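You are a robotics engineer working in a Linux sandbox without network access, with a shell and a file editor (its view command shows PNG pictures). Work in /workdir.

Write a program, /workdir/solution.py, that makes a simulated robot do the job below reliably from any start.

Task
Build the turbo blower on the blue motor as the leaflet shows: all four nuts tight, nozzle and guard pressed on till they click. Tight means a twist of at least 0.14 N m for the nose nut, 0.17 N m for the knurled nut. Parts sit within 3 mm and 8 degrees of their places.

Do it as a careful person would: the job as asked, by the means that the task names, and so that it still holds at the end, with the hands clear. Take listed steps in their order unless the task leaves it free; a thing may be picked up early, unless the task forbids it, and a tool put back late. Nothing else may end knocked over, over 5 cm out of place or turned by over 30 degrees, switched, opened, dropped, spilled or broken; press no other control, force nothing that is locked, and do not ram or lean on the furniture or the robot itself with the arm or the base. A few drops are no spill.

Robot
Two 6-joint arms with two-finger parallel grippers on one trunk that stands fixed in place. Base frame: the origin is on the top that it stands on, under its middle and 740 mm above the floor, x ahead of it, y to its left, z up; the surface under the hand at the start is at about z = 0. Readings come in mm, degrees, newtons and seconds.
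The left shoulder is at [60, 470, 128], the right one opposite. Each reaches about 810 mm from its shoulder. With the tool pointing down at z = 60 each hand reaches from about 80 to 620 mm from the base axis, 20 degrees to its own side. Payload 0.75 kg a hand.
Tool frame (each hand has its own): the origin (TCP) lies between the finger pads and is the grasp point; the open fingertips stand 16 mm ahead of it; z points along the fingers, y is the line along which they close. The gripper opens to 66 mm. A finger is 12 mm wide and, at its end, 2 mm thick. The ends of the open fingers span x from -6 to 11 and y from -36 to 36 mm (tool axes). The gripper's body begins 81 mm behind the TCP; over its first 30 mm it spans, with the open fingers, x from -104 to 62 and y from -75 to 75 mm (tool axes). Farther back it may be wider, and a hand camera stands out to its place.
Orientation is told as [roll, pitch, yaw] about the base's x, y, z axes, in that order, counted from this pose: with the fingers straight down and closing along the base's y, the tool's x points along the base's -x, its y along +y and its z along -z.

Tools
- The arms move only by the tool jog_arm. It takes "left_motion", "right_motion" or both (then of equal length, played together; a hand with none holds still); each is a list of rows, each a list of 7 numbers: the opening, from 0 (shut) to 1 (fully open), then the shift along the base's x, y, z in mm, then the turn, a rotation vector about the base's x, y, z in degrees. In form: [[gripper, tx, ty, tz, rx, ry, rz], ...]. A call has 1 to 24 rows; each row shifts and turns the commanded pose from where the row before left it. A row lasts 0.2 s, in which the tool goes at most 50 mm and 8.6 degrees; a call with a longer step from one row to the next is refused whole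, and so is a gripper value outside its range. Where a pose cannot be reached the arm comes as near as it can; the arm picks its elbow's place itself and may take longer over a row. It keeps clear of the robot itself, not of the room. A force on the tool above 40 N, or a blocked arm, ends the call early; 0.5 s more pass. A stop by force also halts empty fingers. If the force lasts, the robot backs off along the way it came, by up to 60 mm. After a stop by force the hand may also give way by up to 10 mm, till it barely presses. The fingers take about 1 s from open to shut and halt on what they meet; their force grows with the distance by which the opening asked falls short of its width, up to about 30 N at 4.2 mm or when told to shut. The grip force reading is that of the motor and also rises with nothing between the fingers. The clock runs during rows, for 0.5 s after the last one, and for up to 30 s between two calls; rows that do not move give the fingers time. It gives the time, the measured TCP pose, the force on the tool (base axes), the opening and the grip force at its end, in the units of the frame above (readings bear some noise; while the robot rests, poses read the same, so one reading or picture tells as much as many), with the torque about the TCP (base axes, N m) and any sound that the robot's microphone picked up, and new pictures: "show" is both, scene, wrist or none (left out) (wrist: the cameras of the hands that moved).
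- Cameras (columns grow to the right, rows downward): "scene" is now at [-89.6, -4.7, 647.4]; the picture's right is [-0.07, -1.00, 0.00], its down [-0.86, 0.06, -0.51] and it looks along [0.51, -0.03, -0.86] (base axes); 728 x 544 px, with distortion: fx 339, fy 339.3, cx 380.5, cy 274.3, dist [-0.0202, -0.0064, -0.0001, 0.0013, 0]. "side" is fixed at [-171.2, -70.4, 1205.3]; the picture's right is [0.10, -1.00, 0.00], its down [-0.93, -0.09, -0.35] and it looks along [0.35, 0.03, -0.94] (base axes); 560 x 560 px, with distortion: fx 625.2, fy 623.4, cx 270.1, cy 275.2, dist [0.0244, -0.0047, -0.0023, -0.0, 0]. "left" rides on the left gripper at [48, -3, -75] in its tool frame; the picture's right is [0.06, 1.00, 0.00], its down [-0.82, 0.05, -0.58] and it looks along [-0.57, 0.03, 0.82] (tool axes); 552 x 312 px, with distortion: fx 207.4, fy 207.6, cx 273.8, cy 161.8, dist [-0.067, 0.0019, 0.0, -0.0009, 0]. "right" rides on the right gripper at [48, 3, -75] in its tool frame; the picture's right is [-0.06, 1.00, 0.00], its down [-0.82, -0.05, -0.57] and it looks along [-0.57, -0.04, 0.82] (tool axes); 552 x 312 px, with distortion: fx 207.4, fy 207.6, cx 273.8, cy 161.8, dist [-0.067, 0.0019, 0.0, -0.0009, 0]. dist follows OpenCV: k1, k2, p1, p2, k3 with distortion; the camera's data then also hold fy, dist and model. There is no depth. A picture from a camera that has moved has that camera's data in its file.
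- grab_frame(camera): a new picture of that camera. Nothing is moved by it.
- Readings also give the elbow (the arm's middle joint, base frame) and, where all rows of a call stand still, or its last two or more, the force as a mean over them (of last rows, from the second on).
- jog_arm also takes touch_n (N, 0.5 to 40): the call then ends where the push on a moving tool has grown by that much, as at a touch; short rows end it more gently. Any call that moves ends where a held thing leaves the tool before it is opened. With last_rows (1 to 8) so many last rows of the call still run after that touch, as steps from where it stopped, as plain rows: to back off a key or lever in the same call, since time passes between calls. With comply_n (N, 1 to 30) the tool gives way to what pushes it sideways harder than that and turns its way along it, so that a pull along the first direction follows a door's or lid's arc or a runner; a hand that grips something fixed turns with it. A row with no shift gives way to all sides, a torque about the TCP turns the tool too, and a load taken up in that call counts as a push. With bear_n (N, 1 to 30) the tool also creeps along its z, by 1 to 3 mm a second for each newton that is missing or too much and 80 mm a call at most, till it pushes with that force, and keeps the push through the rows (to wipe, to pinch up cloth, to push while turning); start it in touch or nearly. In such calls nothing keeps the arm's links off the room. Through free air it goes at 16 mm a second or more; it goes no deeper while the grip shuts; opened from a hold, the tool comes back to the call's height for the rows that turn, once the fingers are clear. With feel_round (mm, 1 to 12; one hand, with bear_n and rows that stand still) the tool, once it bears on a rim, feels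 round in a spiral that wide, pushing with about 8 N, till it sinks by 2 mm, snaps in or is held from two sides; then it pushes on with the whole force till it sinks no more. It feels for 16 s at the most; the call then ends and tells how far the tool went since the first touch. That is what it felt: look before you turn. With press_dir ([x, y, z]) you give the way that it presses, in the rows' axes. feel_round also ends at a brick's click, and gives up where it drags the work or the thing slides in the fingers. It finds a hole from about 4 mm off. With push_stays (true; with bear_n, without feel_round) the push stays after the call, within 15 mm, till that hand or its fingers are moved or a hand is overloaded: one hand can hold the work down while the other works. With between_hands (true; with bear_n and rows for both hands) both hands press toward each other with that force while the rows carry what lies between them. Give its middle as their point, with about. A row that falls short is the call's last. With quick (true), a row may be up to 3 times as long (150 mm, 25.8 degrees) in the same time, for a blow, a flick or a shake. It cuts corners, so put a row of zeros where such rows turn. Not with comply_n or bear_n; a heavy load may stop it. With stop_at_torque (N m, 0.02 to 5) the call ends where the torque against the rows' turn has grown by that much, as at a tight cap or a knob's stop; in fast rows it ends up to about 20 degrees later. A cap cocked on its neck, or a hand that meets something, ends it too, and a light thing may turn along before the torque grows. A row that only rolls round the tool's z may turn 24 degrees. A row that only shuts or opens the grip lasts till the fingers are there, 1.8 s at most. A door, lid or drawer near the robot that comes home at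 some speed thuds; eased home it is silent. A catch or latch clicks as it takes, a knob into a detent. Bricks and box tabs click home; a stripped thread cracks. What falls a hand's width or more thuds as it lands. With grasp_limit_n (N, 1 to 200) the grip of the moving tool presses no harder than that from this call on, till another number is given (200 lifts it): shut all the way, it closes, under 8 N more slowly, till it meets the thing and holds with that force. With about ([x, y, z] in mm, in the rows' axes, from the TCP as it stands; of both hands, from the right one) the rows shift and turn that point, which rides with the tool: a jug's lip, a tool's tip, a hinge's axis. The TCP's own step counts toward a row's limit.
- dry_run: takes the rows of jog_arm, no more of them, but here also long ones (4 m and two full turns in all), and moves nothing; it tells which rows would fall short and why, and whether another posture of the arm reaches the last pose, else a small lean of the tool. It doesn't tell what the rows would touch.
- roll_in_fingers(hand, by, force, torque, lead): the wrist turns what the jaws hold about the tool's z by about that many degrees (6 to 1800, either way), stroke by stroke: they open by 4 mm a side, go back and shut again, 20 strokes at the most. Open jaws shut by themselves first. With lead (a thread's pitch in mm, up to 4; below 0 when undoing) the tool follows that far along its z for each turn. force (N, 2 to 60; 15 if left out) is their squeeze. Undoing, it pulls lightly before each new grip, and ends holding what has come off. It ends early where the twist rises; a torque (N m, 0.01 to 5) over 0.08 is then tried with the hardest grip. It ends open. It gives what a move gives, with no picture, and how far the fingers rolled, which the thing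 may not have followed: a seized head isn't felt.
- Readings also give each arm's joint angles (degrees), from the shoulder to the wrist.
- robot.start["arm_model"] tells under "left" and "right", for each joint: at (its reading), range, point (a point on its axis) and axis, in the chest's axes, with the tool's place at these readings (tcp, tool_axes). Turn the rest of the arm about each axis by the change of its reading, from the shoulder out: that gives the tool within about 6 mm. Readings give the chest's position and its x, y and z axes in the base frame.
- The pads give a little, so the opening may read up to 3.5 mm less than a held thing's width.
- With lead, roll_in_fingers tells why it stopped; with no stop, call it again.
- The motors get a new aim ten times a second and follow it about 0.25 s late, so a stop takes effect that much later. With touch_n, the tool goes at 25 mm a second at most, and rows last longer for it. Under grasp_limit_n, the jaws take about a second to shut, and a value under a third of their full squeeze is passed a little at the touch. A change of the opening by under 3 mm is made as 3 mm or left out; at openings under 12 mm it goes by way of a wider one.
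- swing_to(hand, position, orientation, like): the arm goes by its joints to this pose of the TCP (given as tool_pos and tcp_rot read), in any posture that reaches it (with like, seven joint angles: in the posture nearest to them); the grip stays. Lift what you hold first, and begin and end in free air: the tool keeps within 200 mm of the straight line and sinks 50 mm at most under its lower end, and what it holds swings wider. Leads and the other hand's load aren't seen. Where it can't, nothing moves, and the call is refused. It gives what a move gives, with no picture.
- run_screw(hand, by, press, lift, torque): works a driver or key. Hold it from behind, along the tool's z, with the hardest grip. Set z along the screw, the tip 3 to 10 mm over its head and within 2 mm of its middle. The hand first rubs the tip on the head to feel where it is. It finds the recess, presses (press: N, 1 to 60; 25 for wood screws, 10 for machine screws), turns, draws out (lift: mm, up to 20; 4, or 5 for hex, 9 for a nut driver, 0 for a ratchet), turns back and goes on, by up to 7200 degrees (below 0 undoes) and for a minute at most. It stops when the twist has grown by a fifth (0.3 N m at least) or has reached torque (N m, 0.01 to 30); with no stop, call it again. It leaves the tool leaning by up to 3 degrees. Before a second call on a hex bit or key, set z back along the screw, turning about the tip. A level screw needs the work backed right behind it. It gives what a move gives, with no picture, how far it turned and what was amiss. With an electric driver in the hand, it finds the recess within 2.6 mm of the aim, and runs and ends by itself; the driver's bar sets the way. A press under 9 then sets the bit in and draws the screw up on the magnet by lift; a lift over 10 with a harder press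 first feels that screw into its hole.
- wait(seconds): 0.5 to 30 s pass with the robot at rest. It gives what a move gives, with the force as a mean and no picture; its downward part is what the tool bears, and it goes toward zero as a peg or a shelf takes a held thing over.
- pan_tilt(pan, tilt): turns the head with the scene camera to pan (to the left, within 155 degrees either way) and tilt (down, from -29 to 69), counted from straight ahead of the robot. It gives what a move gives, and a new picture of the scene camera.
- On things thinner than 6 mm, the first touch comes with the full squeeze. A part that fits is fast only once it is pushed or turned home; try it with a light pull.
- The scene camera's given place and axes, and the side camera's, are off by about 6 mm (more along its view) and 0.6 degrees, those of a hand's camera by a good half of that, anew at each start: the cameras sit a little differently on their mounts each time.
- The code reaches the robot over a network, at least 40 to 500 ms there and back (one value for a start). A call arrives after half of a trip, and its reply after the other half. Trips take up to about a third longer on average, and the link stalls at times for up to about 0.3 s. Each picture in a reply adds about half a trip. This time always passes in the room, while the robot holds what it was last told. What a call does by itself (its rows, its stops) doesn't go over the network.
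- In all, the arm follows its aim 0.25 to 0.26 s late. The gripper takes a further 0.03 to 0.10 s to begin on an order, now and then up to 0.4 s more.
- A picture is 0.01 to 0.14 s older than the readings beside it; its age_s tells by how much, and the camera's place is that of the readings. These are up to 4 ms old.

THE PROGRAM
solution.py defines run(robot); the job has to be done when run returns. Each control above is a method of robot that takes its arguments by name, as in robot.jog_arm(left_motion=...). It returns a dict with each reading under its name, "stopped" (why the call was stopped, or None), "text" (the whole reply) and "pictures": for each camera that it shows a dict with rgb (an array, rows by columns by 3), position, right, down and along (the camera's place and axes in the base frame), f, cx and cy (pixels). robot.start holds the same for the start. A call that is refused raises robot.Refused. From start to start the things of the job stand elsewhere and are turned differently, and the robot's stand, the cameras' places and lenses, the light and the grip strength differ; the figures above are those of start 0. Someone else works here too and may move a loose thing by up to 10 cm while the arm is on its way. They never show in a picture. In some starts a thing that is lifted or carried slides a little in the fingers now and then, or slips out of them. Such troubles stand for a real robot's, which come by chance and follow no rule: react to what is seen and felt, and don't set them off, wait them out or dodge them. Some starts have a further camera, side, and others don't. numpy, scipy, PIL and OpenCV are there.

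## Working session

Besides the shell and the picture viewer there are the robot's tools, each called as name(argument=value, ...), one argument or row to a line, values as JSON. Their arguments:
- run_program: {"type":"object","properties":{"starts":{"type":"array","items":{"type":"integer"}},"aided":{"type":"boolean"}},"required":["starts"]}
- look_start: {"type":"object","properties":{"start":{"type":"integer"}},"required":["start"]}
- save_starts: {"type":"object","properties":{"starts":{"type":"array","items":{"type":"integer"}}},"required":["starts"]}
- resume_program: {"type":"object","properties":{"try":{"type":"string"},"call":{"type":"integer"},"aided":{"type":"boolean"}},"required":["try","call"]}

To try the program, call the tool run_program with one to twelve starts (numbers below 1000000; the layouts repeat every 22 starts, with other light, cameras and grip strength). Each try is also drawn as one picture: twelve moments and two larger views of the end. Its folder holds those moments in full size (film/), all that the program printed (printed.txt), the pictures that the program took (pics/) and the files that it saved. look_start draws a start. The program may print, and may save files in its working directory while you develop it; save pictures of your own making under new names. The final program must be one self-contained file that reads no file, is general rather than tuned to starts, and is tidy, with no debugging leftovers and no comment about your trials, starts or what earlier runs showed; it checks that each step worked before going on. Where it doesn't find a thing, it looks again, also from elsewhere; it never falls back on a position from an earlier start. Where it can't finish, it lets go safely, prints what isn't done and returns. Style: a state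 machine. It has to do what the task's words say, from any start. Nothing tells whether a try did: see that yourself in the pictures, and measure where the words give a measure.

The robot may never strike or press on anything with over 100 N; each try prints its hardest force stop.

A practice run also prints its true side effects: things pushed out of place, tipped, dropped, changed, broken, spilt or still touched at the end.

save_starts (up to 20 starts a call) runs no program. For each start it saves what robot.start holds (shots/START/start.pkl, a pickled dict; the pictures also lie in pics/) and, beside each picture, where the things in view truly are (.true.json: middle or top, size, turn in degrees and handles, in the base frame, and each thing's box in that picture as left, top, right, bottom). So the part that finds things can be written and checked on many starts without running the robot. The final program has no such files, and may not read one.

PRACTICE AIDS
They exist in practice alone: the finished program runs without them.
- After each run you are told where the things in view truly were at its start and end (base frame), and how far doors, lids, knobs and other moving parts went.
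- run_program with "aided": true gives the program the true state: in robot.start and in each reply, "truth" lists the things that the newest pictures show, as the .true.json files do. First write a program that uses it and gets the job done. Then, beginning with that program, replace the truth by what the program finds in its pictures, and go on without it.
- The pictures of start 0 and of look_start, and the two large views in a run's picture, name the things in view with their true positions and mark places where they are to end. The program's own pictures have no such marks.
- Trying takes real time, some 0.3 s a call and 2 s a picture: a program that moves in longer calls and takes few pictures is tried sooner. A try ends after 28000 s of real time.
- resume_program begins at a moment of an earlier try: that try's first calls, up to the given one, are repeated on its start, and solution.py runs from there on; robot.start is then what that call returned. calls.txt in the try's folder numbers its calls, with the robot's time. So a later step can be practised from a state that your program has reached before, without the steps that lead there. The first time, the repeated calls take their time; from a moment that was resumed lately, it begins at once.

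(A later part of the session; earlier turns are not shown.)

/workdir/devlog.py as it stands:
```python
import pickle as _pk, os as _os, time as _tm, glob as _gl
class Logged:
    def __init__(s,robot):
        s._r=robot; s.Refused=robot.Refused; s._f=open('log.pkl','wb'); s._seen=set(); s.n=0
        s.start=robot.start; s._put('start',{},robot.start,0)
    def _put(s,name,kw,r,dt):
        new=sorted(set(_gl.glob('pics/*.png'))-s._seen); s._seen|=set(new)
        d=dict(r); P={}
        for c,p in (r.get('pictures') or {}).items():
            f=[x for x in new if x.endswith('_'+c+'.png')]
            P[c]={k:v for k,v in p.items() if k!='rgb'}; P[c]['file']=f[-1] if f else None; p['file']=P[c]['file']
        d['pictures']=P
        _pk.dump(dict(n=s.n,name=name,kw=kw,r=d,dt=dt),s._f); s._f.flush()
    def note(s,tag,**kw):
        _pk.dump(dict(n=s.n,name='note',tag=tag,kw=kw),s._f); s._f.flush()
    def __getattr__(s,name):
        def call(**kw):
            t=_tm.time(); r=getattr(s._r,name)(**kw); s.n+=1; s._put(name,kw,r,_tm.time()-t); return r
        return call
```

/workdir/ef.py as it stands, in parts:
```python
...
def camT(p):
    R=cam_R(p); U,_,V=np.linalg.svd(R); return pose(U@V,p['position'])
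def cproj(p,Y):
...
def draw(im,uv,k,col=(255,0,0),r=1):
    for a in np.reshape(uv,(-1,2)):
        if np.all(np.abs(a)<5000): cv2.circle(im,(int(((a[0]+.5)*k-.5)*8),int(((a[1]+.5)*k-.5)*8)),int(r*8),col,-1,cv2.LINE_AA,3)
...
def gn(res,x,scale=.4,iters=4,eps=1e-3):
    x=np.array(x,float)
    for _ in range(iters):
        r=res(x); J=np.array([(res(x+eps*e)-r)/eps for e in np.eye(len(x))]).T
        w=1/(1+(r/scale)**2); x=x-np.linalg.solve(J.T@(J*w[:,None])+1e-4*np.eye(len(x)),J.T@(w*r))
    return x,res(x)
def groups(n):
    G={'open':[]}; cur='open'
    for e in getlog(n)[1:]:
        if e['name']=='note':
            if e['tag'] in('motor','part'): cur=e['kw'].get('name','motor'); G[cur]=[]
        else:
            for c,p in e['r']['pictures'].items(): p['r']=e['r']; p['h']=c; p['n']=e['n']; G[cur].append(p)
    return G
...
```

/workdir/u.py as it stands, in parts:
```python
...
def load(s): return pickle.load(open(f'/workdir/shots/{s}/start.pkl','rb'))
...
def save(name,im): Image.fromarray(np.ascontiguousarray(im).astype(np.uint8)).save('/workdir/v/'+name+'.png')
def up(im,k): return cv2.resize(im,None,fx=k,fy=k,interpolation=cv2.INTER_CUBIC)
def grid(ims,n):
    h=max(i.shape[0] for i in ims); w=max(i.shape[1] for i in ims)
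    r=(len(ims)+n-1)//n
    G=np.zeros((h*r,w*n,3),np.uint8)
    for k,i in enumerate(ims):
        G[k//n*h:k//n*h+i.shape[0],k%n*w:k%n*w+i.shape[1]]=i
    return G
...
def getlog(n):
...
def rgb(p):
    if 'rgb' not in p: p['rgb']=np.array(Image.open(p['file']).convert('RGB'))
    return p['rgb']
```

View /workdir/v/a.png

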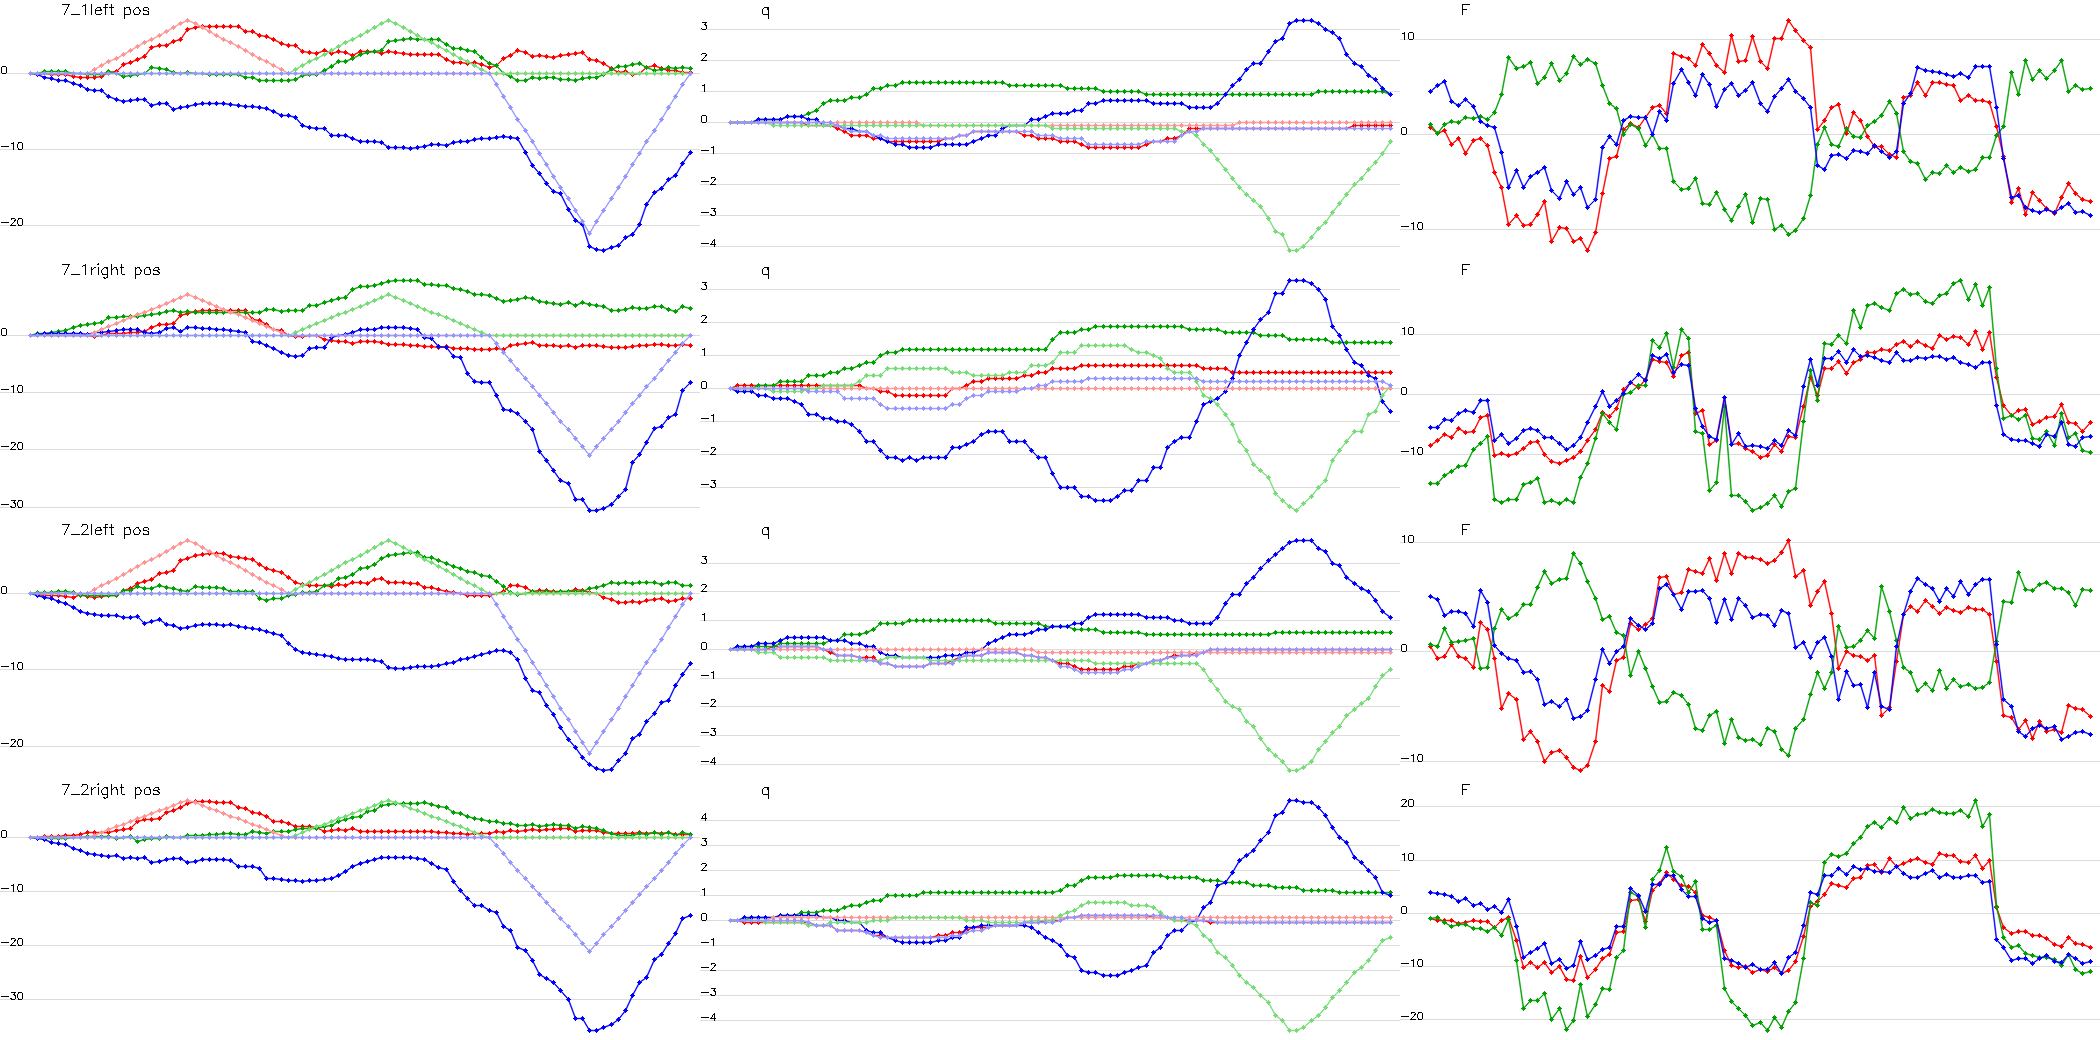

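```bash
cd /workdir; mkdir -p src
cat > src/a_geom.py <<'E'
import cv2
import numpy as np
from scipy.spatial.transform import Rotation


# ---------------------------------------------------------------- geometry (mm and degrees)

UP = np.array([0.0, 0.0, 1.0])
DOWN = np.diag([-1.0, 1.0, -1.0])  # the tool's axes with the fingers straight down


def turn(vector):
    return cv2.Rodrigues(np.radians(np.asarray(vector, float)))[0]


def turn_vector(rotation):
    return np.degrees(Rotation.from_matrix(rotation[:3, :3]).as_rotvec())


def rx(angle):
    return turn([angle, 0, 0])


def ry(angle):
    return turn([0, angle, 0])


def rz(angle):
    return turn([0, 0, angle])


def pose(rotation=None, position=(0, 0, 0)):
    frame = np.eye(4)
    frame[:3, 3] = position
    if rotation is not None:
        frame[:3, :3] = rotation
    return frame


def shift(x=0.0, y=0.0, z=0.0):
    return pose(None, (x, y, z))


def twist(six):
    return pose(turn(six[3:]), six[:3])


def untwist(frame):
    return np.r_[frame[:3, 3], turn_vector(frame)]


def inv(frame):
    return pose(frame[:3, :3].T, -frame[:3, 3] @ frame[:3, :3])


def carry(frame, points):
    return np.asarray(points, float) @ frame[:3, :3].T + frame[:3, 3]


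def norm(vectors):
    return np.linalg.norm(vectors, axis=-1)


def unit(vectors):
    return vectors / np.maximum(norm(vectors), 1e-9)[..., None]


def wrap(angle):
    return (angle + 180) % 360 - 180


def bearing_of(vector):
    return np.degrees(np.arctan2(vector[1], vector[0]))


def angle_between(a, b):
    return np.degrees(np.arccos(np.clip(unit(a) @ unit(b), -1, 1)))


def spokes(angles):
    angles = np.radians(angles)
    return np.stack([np.cos(angles), np.sin(angles), np.zeros_like(angles)], -1)


def least_squares(residuals, start, rounds=4, step=1e-3):
    """Gauss-Newton on residuals that are already scaled by their deviations."""
    x = np.array(start, float)
    for _ in range(rounds):
        r = residuals(x)
        slope = np.array([residuals(x + step * e) - r for e in np.eye(len(x))]).T / step
        x -= np.linalg.lstsq(slope, r, rcond=None)[0]
    return x
E
cat > src/b_vision.py <<'E'


# ---------------------------------------------------------------- pictures and edge fitting

BRIGHT, DARK, ORANGE, BRASS, GREY, ANY = range(6)  # what is higher inside an edge than outside
CUE_STEP = np.array([0.10, 0.10, 0.025, 0.018, 0.012, 0.0])  # the least step of each cue that counts


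def cues(colour):
    r, g, b = colour[..., 0], colour[..., 1], colour[..., 2]
    total = r + g + b + 0.12
    light = np.log(np.maximum(total, 0.05))
    return np.stack([light, -light, (r - g) / total, (0.5 * (r + g) - b) / total, (r - g) / total, 0 * r], -1)


def sample(image, pixels):
    flat = np.clip(pixels.reshape(-1, 2), -9, 9999).astype(np.float32)
    count = len(flat)
    flat = np.concatenate([flat, np.zeros((-count % 256 or 256, 2), np.float32)]).reshape(-1, 256, 2)
    values = cv2.remap(image, flat, None, cv2.INTER_CUBIC, borderMode=cv2.BORDER_REPLICATE)
    return values.reshape(-1, *image.shape[2:])[:count].reshape(*pixels.shape[:-1], *image.shape[2:])


class View:
    """A picture with its lens, the camera's pose in the base frame and a mask of covered pixels."""

    def __init__(self, picture):
        self.colour = picture["rgb"].astype(np.float32) / 255
        self.focal = np.array([picture["f"], picture.get("fy", picture["f"])], float)
        self.centre = np.array([picture["cx"], picture["cy"]], float)
        self.dist = np.array(picture.get("dist", np.zeros(5)), float)
        u, _, vt = np.linalg.svd(np.array([picture["right"], picture["down"], picture["along"]], float).T)
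        self.pose = pose(u @ vt, picture["position"])
        self.covered = np.zeros(self.colour.shape[:2], np.uint8)

    def lens(self, points):
        depth = np.maximum(points[..., 2], 1e-3)
        x, y = np.clip(points[..., 0] / depth, -1.75, 1.75), np.clip(points[..., 1] / depth, -1.25, 1.25)
        k1, k2, p1, p2, k3 = self.dist
        r = x * x + y * y
        gain = 1 + r * (k1 + r * (k2 + r * k3))
        bent = np.stack([x * gain + 2 * p1 * x * y + p2 * (r + 2 * x * x),
                         y * gain + 2 * p2 * x * y + p1 * (r + 2 * y * y)], -1)
        return self.centre + self.focal * bent

    def pixels(self, points):
        return self.lens(carry(inv(self.pose), points))

    def rays(self, pixels):
        matrix = np.array([[self.focal[0], 0, self.centre[0]], [0, self.focal[1], self.centre[1]], [0, 0, 1]])
        flat = cv2.undistortPoints(np.asarray(pixels, float).reshape(-1, 1, 2), matrix, self.dist)[:, 0]
        return unit(np.c_[flat, np.ones(len(flat))]) @ self.pose[:3, :3].T

    def on_level(self, pixels, height):
        rays = self.rays(pixels)
        return self.pose[:3, 3] + rays * ((height - self.pose[2, 3]) / np.minimum(rays[:, 2], -1e-3))[:, None]

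    def shows(self, pixels, covered=None):
        covered = self.covered if covered is None else covered
        rows, columns = covered.shape
        u, v = np.rint(pixels[..., 0]).astype(int), np.rint(pixels[..., 1]).astype(int)
        inside = (u >= 2) & (u < columns - 2) & (v >= 2) & (v < rows - 2)
        return inside & (covered[np.clip(v, 0, rows - 1), np.clip(u, 0, columns - 1)] == 0)

    def cover(self, hulls, margin=2, onto=None):
        """The mask with the outlines of these convex point sets (base frame) added."""
        mask = (self.covered if onto is None else onto).copy()
        for points in hulls:
            local = carry(inv(self.pose), points)
            local = local[local[:, 2] > 5]
            if len(local) > 2:
                outline = cv2.convexHull(np.rint(self.lens(local)).astype(np.int32))
                cv2.fillConvexPoly(mask, outline, 1)
                if margin:
                    cv2.polylines(mask, [outline], True, 1, 2 * margin + 1)
        return mask


class Edges:
    """Points on a thing's visible edges, with the way along each edge, the way out of it and its cue."""

    def __init__(self, points, along, out, cue):
        self.points = np.reshape(points, (-1, 3))
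        self.along = np.broadcast_to(along, self.points.shape)
        self.out = np.broadcast_to(out, self.points.shape)
        self.cue = np.broadcast_to(cue, len(self.points)).astype(int)

    def __getitem__(self, keep):
        return Edges(self.points[keep], self.along[keep], self.out[keep], self.cue[keep])

    def moved(self, frame):
        return Edges(carry(frame, self.points), self.along @ frame[:3, :3].T, self.out @ frame[:3, :3].T, self.cue)

    @staticmethod
    def join(parts):
        return Edges(*(np.concatenate([getattr(p, name) for p in parts]) for name in ("points", "along", "out", "cue")))

    @staticmethod
    def circle(radius, height, cue, step=2.0):
        out = spokes(np.linspace(0, 360, int(np.clip(2 * np.pi * radius / step, 14, 110)), endpoint=False))
        return Edges(radius * out + height * UP, np.cross(UP, out), out, cue)

    @staticmethod
    def line(a, b, out, cue, step=2.0):
        a, b = np.asarray(a, float), np.asarray(b, float)
        count = max(1, int(round(norm(b - a) / step)) - 1)
        return Edges(a + np.outer(np.arange(1, count + 1) / (count + 1), b - a), unit(b - a), out, cue)

    def in_picture(self, view, to_camera):
        """Pixels of the points and the unit normals there, pointing out."""
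        at = view.lens(carry(to_camera, self.points))
        along = unit(view.lens(carry(to_camera, self.points + 0.1 * self.along)) - at)
        normal = np.stack([along[:, 1], -along[:, 0]], -1)
        outward = view.lens(carry(to_camera, self.points + 0.1 * self.out)) - at
        return at, normal * np.where((outward * normal).sum(1) < 0, -1, 1)[:, None]


def find_steps(view, at, normal, cue, reach):
    """Along each normal, the offset of the best colour step that has the right cue, and whether there is one."""
    offsets = np.arange(-reach - 1.5, reach + 1.51, 0.5)
    colours = sample(view.colour, at[:, None] + normal[:, None] * offsets[:, None])
    rows = np.arange(len(at))
    level = cues(colours)[rows, :, cue]
    size = norm(colours[:, 4:] - colours[:, :-4])
    offsets = offsets[2:-2]
    fits = (level[:, :-4] - level[:, 4:] >= CUE_STEP[cue][:, None])[:, 1:-1]
    peak = fits & (size[:, 1:-1] >= size[:, :-2]) & (size[:, 1:-1] >= size[:, 2:]) & (size[:, 1:-1] > 0.04)
    worth = peak * np.sqrt(size[:, 1:-1]) * np.exp(-0.5 * (offsets[1:-1] / reach) ** 2)
    best = worth.argmax(1) + 1
    before, top, after = size[rows, best - 1], size[rows, best], size[rows, best + 1]
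    between = np.clip(0.5 * (before - after) / np.minimum(before - 2 * top + after, -1e-6), -1, 1)
    return offsets[best] + 0.5 * between, peak.any(1)


class Fit:
    """A shape's pose in the base frame as one picture has it, and how well its edges were met."""

    def __init__(self, frame, share=0.0, count=0, seen=0.0, information=None):
        self.pose, self.share, self.count, self.seen, self.information = frame, share, count, seen, information


def fit_shape(view, shape, guess, spread, reaches=(4, 3, 2, 1.5), covered=None, start=None):
    """Move a shape from a guess onto its edges. spread: how far it may be off along and about its own axes."""
    spread = np.asarray(spread, float)
    spread = np.diag(spread) if spread.ndim == 1 else spread
    prior = inv(view.pose) @ guess
    x = np.zeros(spread.shape[1])
    if start is not None:
        x = np.linalg.lstsq(spread, untwist(inv(guess) @ start), rcond=None)[0]
    for reach in reaches:
        to_camera = prior @ twist(spread @ x)
        edges = shape.edges(inv(to_camera)[:3, 3])
        at, normal = edges.in_picture(view, to_camera)
        visible = view.shows(at, covered)
        if visible.sum() < 6:
            return Fit(guess)
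        edges, at, normal = edges[visible], at[visible], normal[visible]
        offset, found = find_steps(view, at, normal, edges.cue, reach)
        slope = np.array([((view.lens(carry(prior @ twist(spread @ (x + 1e-3 * e)), edges.points)) - at)
                           * normal).sum(1) for e in np.eye(len(x))]).T / 1e-3
        step = np.zeros(len(x))
        for width in np.linspace(reach, 0.3 * reach, 4):
            weight = found / (1 + ((offset - slope @ step) / width) ** 2) ** 2 / 0.6 ** 2
            information = slope.T @ (slope * weight[:, None])
            step = np.linalg.solve(information + np.eye(len(x)), slope.T @ (weight * offset) - x)
        x += step
    met = found & (np.abs(offset - slope @ step) < 0.8)
    return Fit(guess @ twist(spread @ x), met.mean(), met.sum(), visible.mean(), information)


def edge_scores(view, edges, frames, covered=None):
    """For each of many poses of the same edges, how much of them the picture shows (-1 to 1)."""
    local = inv(view.pose) @ frames
    points = np.stack([edges.points, edges.points + 0.1 * edges.along, edges.points + 0.1 * edges.out])
    at, ahead, outside = view.lens(np.einsum("fij,knj->kfni", local[:, :3, :3], points) + local[:, None, :3, 3])
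    along = unit(ahead - at)
    normal = np.stack([along[..., 1], -along[..., 0]], -1)
    normal *= np.where(((outside - at) * normal).sum(-1) < 0, -1.4, 1.4)[..., None]
    pick = np.broadcast_to(edges.cue[None, :, None], (*at.shape[:2], 1))
    step = np.take_along_axis(cues(sample(view.colour, at - normal)) - cues(sample(view.colour, at + normal)), pick, 2)
    value = np.clip(step[..., 0] / (4 * CUE_STEP[edges.cue] + 1e-6), -1, 1)
    visible = view.shows(at, covered) & (edges.cue != ANY)
    return (value * visible).sum(1) / np.maximum(visible.sum(1), 0.4 * len(edges.points))
E
cat > src/c_shapes.py <<'E'


# ---------------------------------------------------------------- shapes

class Turned:
    """A solid of revolution about z. profile: its closed section as (radius, height), counter-clockwise.
    rims: (radius, height, cue) of its sharp circles. flanks: (index in the profile, cue) of its outline's sides."""

    def __init__(self, profile, rims, flanks=(), step=1.6):
        self.profile = np.array(profile, float)
        self.flanks, self.step = flanks, step
        self.rims = Edges.join([Edges.circle(r, z, cue, step) for r, z, cue, *_ in rims])
        self.rim_outline_only = np.concatenate(
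            [np.full(len(Edges.circle(r, z, cue, step).points), bool(only)) for r, z, cue, *only in rims])

    def hides(self, points, eye):
        """Which points (in the shape's frame) the solid hides from the eye."""
        way = eye - points
        (r0, z0), (r1, z1) = self.profile.T, np.roll(self.profile, -1, 0).T
        dr, dz = r1 - r0, np.where(np.abs(z1 - z0) < 1e-3, 1e-3, z1 - z0)
        base = r0 + (points[:, 2:] - z0) * dr / dz
        gain = way[:, 2:] * dr / dz
        a = (way[:, :2] ** 2).sum(1)[:, None] - gain ** 2
        b = (points[:, :2] * way[:, :2]).sum(1)[:, None] - base * gain
        c = (points[:, :2] ** 2).sum(1)[:, None] - base ** 2
        square = b * b - a * c
        root = np.sqrt(np.maximum(square, 0))
        hidden = np.zeros(len(points), bool)
        for sign in (-1, 1):
            t = (sign * root - b) / np.where(np.abs(a) < 1e-9, 1e-9, a)
            share = (points[:, 2:] + t * way[:, 2:] - z0) / dz
            hidden |= ((square > 0) & (t * norm(way)[:, None] > 0.7) & (t < 1) & (share >= 0) & (share <= 1)).any(1)
        return hidden

    def edges(self, eye):
        rims = self.rims
        behind = rims.points + 0.4 * rims.out + 60 * unit(rims.points - eye)
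        parts = [rims[~(self.rim_outline_only & self.hides(behind, eye))]]
        for index, cue in self.flanks:
            (r0, z0), (r1, z1) = self.profile[index], self.profile[index + 1]
            cosine = (r0 + (eye[2] - z0) * (r1 - r0) / (z1 - z0)) / max(norm(eye[:2]), 1e-6)
            if abs(cosine) < 0.9:
                for out in spokes(bearing_of(eye) + np.degrees(np.arccos(cosine)) * np.array([-1, 1])):
                    parts.append(Edges.line(r0 * out + z0 * UP, r1 * out + z1 * UP, out, cue, self.step))
        edges = Edges.join(parts)
        return edges[~self.hides(edges.points + 0.15 * edges.out * (edges.cue != DARK)[:, None], eye)]


class Prism:
    """A convex outline (counter-clockwise) drawn up along z; only its silhouette is used."""

    def __init__(self, outline, bottom, top, cue):
        self.low = np.c_[outline, np.full(len(outline), bottom)]
        self.high = np.c_[outline, np.full(len(outline), top)]
        self.normals = unit(np.cross(np.roll(self.low, -1, 0) - self.low, UP))
        self.cue = cue

    def edges(self, eye):
        facing = ((eye - self.low) * self.normals).sum(1) > 0
        parts = []
        for i, normal in enumerate(self.normals):
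            for corners, cap in ((self.high, UP), (self.low, -UP)):
                if facing[i] != ((eye - corners[0]) @ cap > 0):
                    parts.append(Edges.line(corners[i], corners[(i + 1) % len(corners)], normal + cap, self.cue, 1.5))
            if facing[i] != facing[i - 1]:
                parts.append(Edges.line(self.low[i], self.high[i], normal + self.normals[i - 1], self.cue, 1.5))
        return Edges.join(parts)


class Drawing:
    """Edges that look the same from everywhere."""

    def __init__(self, edges):
        self.fixed = edges

    def edges(self, eye):
        return self.fixed


class Group:
    """Several shapes at their poses; the turned ones hide the others."""

    def __init__(self, members):
        self.members = members

    def edges(self, eye):
        parts = []
        for shape, frame in self.members:
            edges = shape.edges(carry(inv(frame), eye)).moved(frame)
            for other, other_frame in self.members:
                if other is not shape and isinstance(other, Turned) and len(edges.points):
                    back = inv(other_frame)
                    edges = edges[~other.hides(carry(back, edges.points), carry(back, eye))]
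            parts.append(edges)
        return Edges.join(parts)


def outline_edges(outline, cue, step=2.5):
    corners = np.c_[outline, np.zeros(len(outline))]
    return Edges.join([Edges.line(a, b, np.cross(b - a, UP), cue, step) for a, b in zip(corners, np.roll(corners, -1, 0))])


def wedge(half_length, thin, wide, blunt, shoulder):
    return np.array([(-half_length, -thin), (shoulder, -wide), (half_length, -blunt),
                     (half_length, blunt), (shoulder, wide), (-half_length, thin)])
E
cat > dv.py <<'E'
import glob as _g
from ef import *
import ef as _ef
for _f in sorted(_g.glob('/workdir/src/[a-y]_*.py')): exec(compile(open(_f).read(),_f,'exec'))
def mkview(p): rgb(p); return View(p)
def overlay(v,items,k=4,pad=12,box=None,covered=None):
    im=up((np.clip(v.colour,0,1)*255).astype(np.uint8),k); A=[]
    for shape,T in items:
        tc=inv(v.pose)@T; e=shape.edges(inv(tc)[:3,3]); at,n=e.in_picture(v,tc); ok=v.shows(at,covered); A.append(at)
        if ok.sum():
            o,f=find_steps(v,at,n,e.cue,1.5); good=f&(abs(o)<.8)
            draw(im,at[ok&good],k,(0,255,255),1); draw(im,at[ok&~good],k,(255,0,255),1)
    if box is None:
        A=np.vstack(A); box=[*(A.min(0)-pad),*(A.max(0)+pad)]
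    b=np.clip(np.array(box),0,[v.colour.shape[1]-1,v.colour.shape[0]-1]*2).astype(int)*k
    return im[b[1]:max(b[3],b[1]+4),b[0]:max(b[2],b[0]+4)]
def fitsize(im,w,h):
    s=min(w/im.shape[1],h/im.shape[0]); return cv2.resize(im,(max(1,int(im.shape[1]*s)),max(1,int(im.shape[0]*s))),interpolation=cv2.INTER_AREA if s<1 else cv2.INTER_CUBIC)
def search_xy(v,shape,T,half,step,covered=None,yaws=(0,)):
    a=np.arange(-half,half+.01,step); best=(-9,None)
    for y in yaws:
        U=T.copy(); U[:3,:3]=rz(y)@T[:3,:3]; e=shape.edges(carry(inv(U),v.pose[:3,3])); e=e[::max(1,len(e.points)//70)]
        F=np.array([shift(x,y)@U for x in a for y in a]); s=edge_scores(v,e,F,covered)
        if s.max()>best[0]: best=(s.max(),F[s.argmax()])
    return best
E
cat > m1.py <<'E'
from dv import *
G=groups(6); fm=pickle.load(open('ba5.pkl','rb'))[2]
mx=np.sort([rgb(p).astype(float).max(2) for k in('collar','vane','impeller','nose') for p in G[k]],0)[-3]
FM={'right':fm.astype(np.uint8),'left':ndi.binary_dilation(ndi.binary_opening(mx<105,iterations=2),iterations=3).astype(np.uint8)}
def ring(R,H,b,cue,top=BRIGHT): return Turned([(b,0),(R,0),(R,H),(b,H)],[(R,H,top),(R,0,cue),(b,H,DARK)],[(1,cue)])
MK={
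 'nut':(lambda H,b,n,nr:Turned([(b,0),(nr,0),(nr,n),(11.8,n),(11.8,H),(b,H)],[(11.8,H,ANY),(11.8,n,BRASS),(nr,0,DARK),(b,H,DARK)],[(3,BRASS)]),[18,4,3,8],(223,-298,0)),
 'sleeve':(lambda H,b:ring(8,H,b,GREY),[15,4.2],(196,-67,0)),
 'collar':(lambda H,b,f,hr:Turned([(b,0),(18,0),(18,f),(hr,f),(hr,H),(b,H)],[(18,0,DARK),(18,f,ANY),(hr,H,ANY),(hr,f,ANY),(b,H,DARK)],[(1,DARK)]),[16,6.3,5,11],(321,387,0)),
 'bearing':(lambda b:ring(13,21.5,b,BRASS,ANY),[6.3],(425,78,0)),
 'impeller':(lambda b,f,hr:Turned([(b,0),(36,0),(36,f),(hr,20),(hr,45),(b,45)],[(36,f,BRIGHT),(b,45,DARK)],[(3,ANY)]),[4.2,2.5,7],(230,233,0)),
 'guard':(lambda R,f,kr,H:Turned([(0,0),(R,0),(R,f),(kr,f),(kr,H),(0,H)],[(R,0,BRASS),(R,f,BRASS,1),(kr,H,ANY)],[(1,BRASS),(3,ANY)]),[33,11,7,25],(504,-431,0)),
 'nozzle':(lambda R,H,ri,f,rs,rb:Turned([(rb,0),(rs,0),(rs,f),(R-1,f),(R,H),(ri,H)],[(R,H,DARK,1),(ri,H,DARK),(R-1,f,DARK)],[(3,DARK)]),[29,42,26,10,22,19],(249,-445,0)),
 'vane':(lambda H,t,w:Prism(wedge(15,t,w,3,12.5),0,H,ORANGE),[24,1.4,4.4],(317,266,115)),
}
import sys
ims=[]
for name in sys.argv[1:]:
    mk,g,(x,y,yaw)=MK[name]; g=np.array(g,float); V=[]; T=[]
    for p in G[name][:6 if name!='sleeve' else 2]:
        v=mkview(p); v.covered=FM[p['h']]; s,U=search_xy(v,mk(*g),pose(rz(yaw),(x,y,0)),24,1.5,yaws=(0,180) if name=='vane' else (0,))
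        f=fit_shape(v,mk(*g),U,[3,3,5,1,1,5]); V.append(v); T.append(f.pose)
    for R in (3,3,2,2,1.5):
        obs=[]
        for v,U in zip(V,T):
            tc=inv(v.pose)@U; eye=inv(tc)[:3,3]; e=mk(*g).edges(eye); at,n=e.in_picture(v,tc); o,f=find_steps(v,at,n,e.cue,R); ok=f&v.shows(at)
            obs.append((eye,(at+o[:,None]*n)[ok],n[ok],e.cue[ok],e.points[ok]))
        from scipy.spatial import cKDTree
        def res(x):
            sh=mk(*x[:len(g)]); out=[]; off=x[-3:]
            for i,(v,U,(eye,uv,n,cue,P0)) in enumerate(zip(V,T,obs)):
                W=U@twist(x[len(g)+6*i:len(g)+6*i+6]); tc=inv(v.pose)@W; e=sh.edges(eye); j=cKDTree(e.points).query(P0)[1]
                d=e.points[j]-P0; d-=(d*e.along[j]).sum(1)[:,None]*e.along[j]
                out.append(((v.lens(carry(tc,P0+d))-uv)*n).sum(1)); out.append(.15*np.r_[(W[:3,3]-off-T[0][:3,3])/2,W[:2,2]*57/.6])
            return np.concatenate(out)
        x,r=gn(res,np.r_[g,np.zeros(6*len(V)+3)],scale=.6,iters=2,eps=.02); T=[U@twist(x[len(g)+6*i:len(g)+6*i+6]) for i,U in enumerate(T)]; g=x[:len(g)]
    print(name,g,np.median(abs(r)),np.array([U[:3,3] for U in T]).round(1).tolist())
    ims+=[fitsize(overlay(v,[(mk(*g),U)],6,6),360,360) for v,U in list(zip(V,T))[-3:]]
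save('a',grid(ims,6))
E
time python3 m1.py nut sleeve collar bearing impeller guard nozzle vane
```

```text
nut [22.91  4.07  8.9   7.29] 0.2330421729715575 [[225.8, -301.1, -10.5], [221.8, -299.8, -9.4], [230.6, -301.1, -6.5], [221.4, -297.6, -11.0], [222.6, -301.6, -9.9], [220.4, -296.0, -4.0]]
sleeve [15.84  3.55] 0.2307016632368288 [[198.5, -67.8, -7.1], [200.5, -67.6, -6.8]]
collar [14.74  6.33  5.19 10.68] 0.8226389198167406 [[319.5, 384.5, 2.7], [319.9, 385.6, 0.9], [305.7, 376.9, -2.0], [319.9, 389.2, 2.6], [319.3, 385.9, 1.8], [313.7, 398.4, -4.0]]
bearing [6.53] 0.18174870396293952 [[422.8, 72.2, -1.0]]
impeller [3.68 6.47 7.07] 0.2109662738405885 [[226.5, 225.5, 0.3], [229.2, 228.6, -1.6], [216.2, 226.0, -4.1], [227.5, 230.4, 0.4], [227.5, 229.1, -2.1]]
guard [31.75  8.31  7.63 21.22] 0.21617393440053306 [[508.8, -438.0, 3.4], [510.3, -438.0, 5.0], [509.1, -439.3, 3.8], [509.8, -439.2, 5.1], [511.4, -436.9, 3.5]]
nozzle [23.75 26.32 20.66  0.57 22.   19.  ] 1.7110225285015213 [[239.2, -449.6, 28.0], [250.7, -449.6, 29.0], [250.4, -460.5, 27.7], [247.9, -452.7, 30.3], [249.7, -465.9, 20.9]]
vane [23.41  1.2   4.12] 0.11773100011331603 [[315.4, 258.6, 1.7], [316.4, 261.5, 8.0], [306.5, 255.5, -3.4], [316.3, 264.9, -0.6], [314.2, 263.7, -0.1], [309.8, 284.2, -0.2]]
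real	0m15.059s
user	0m20.907s
sys	0m0.234s
```

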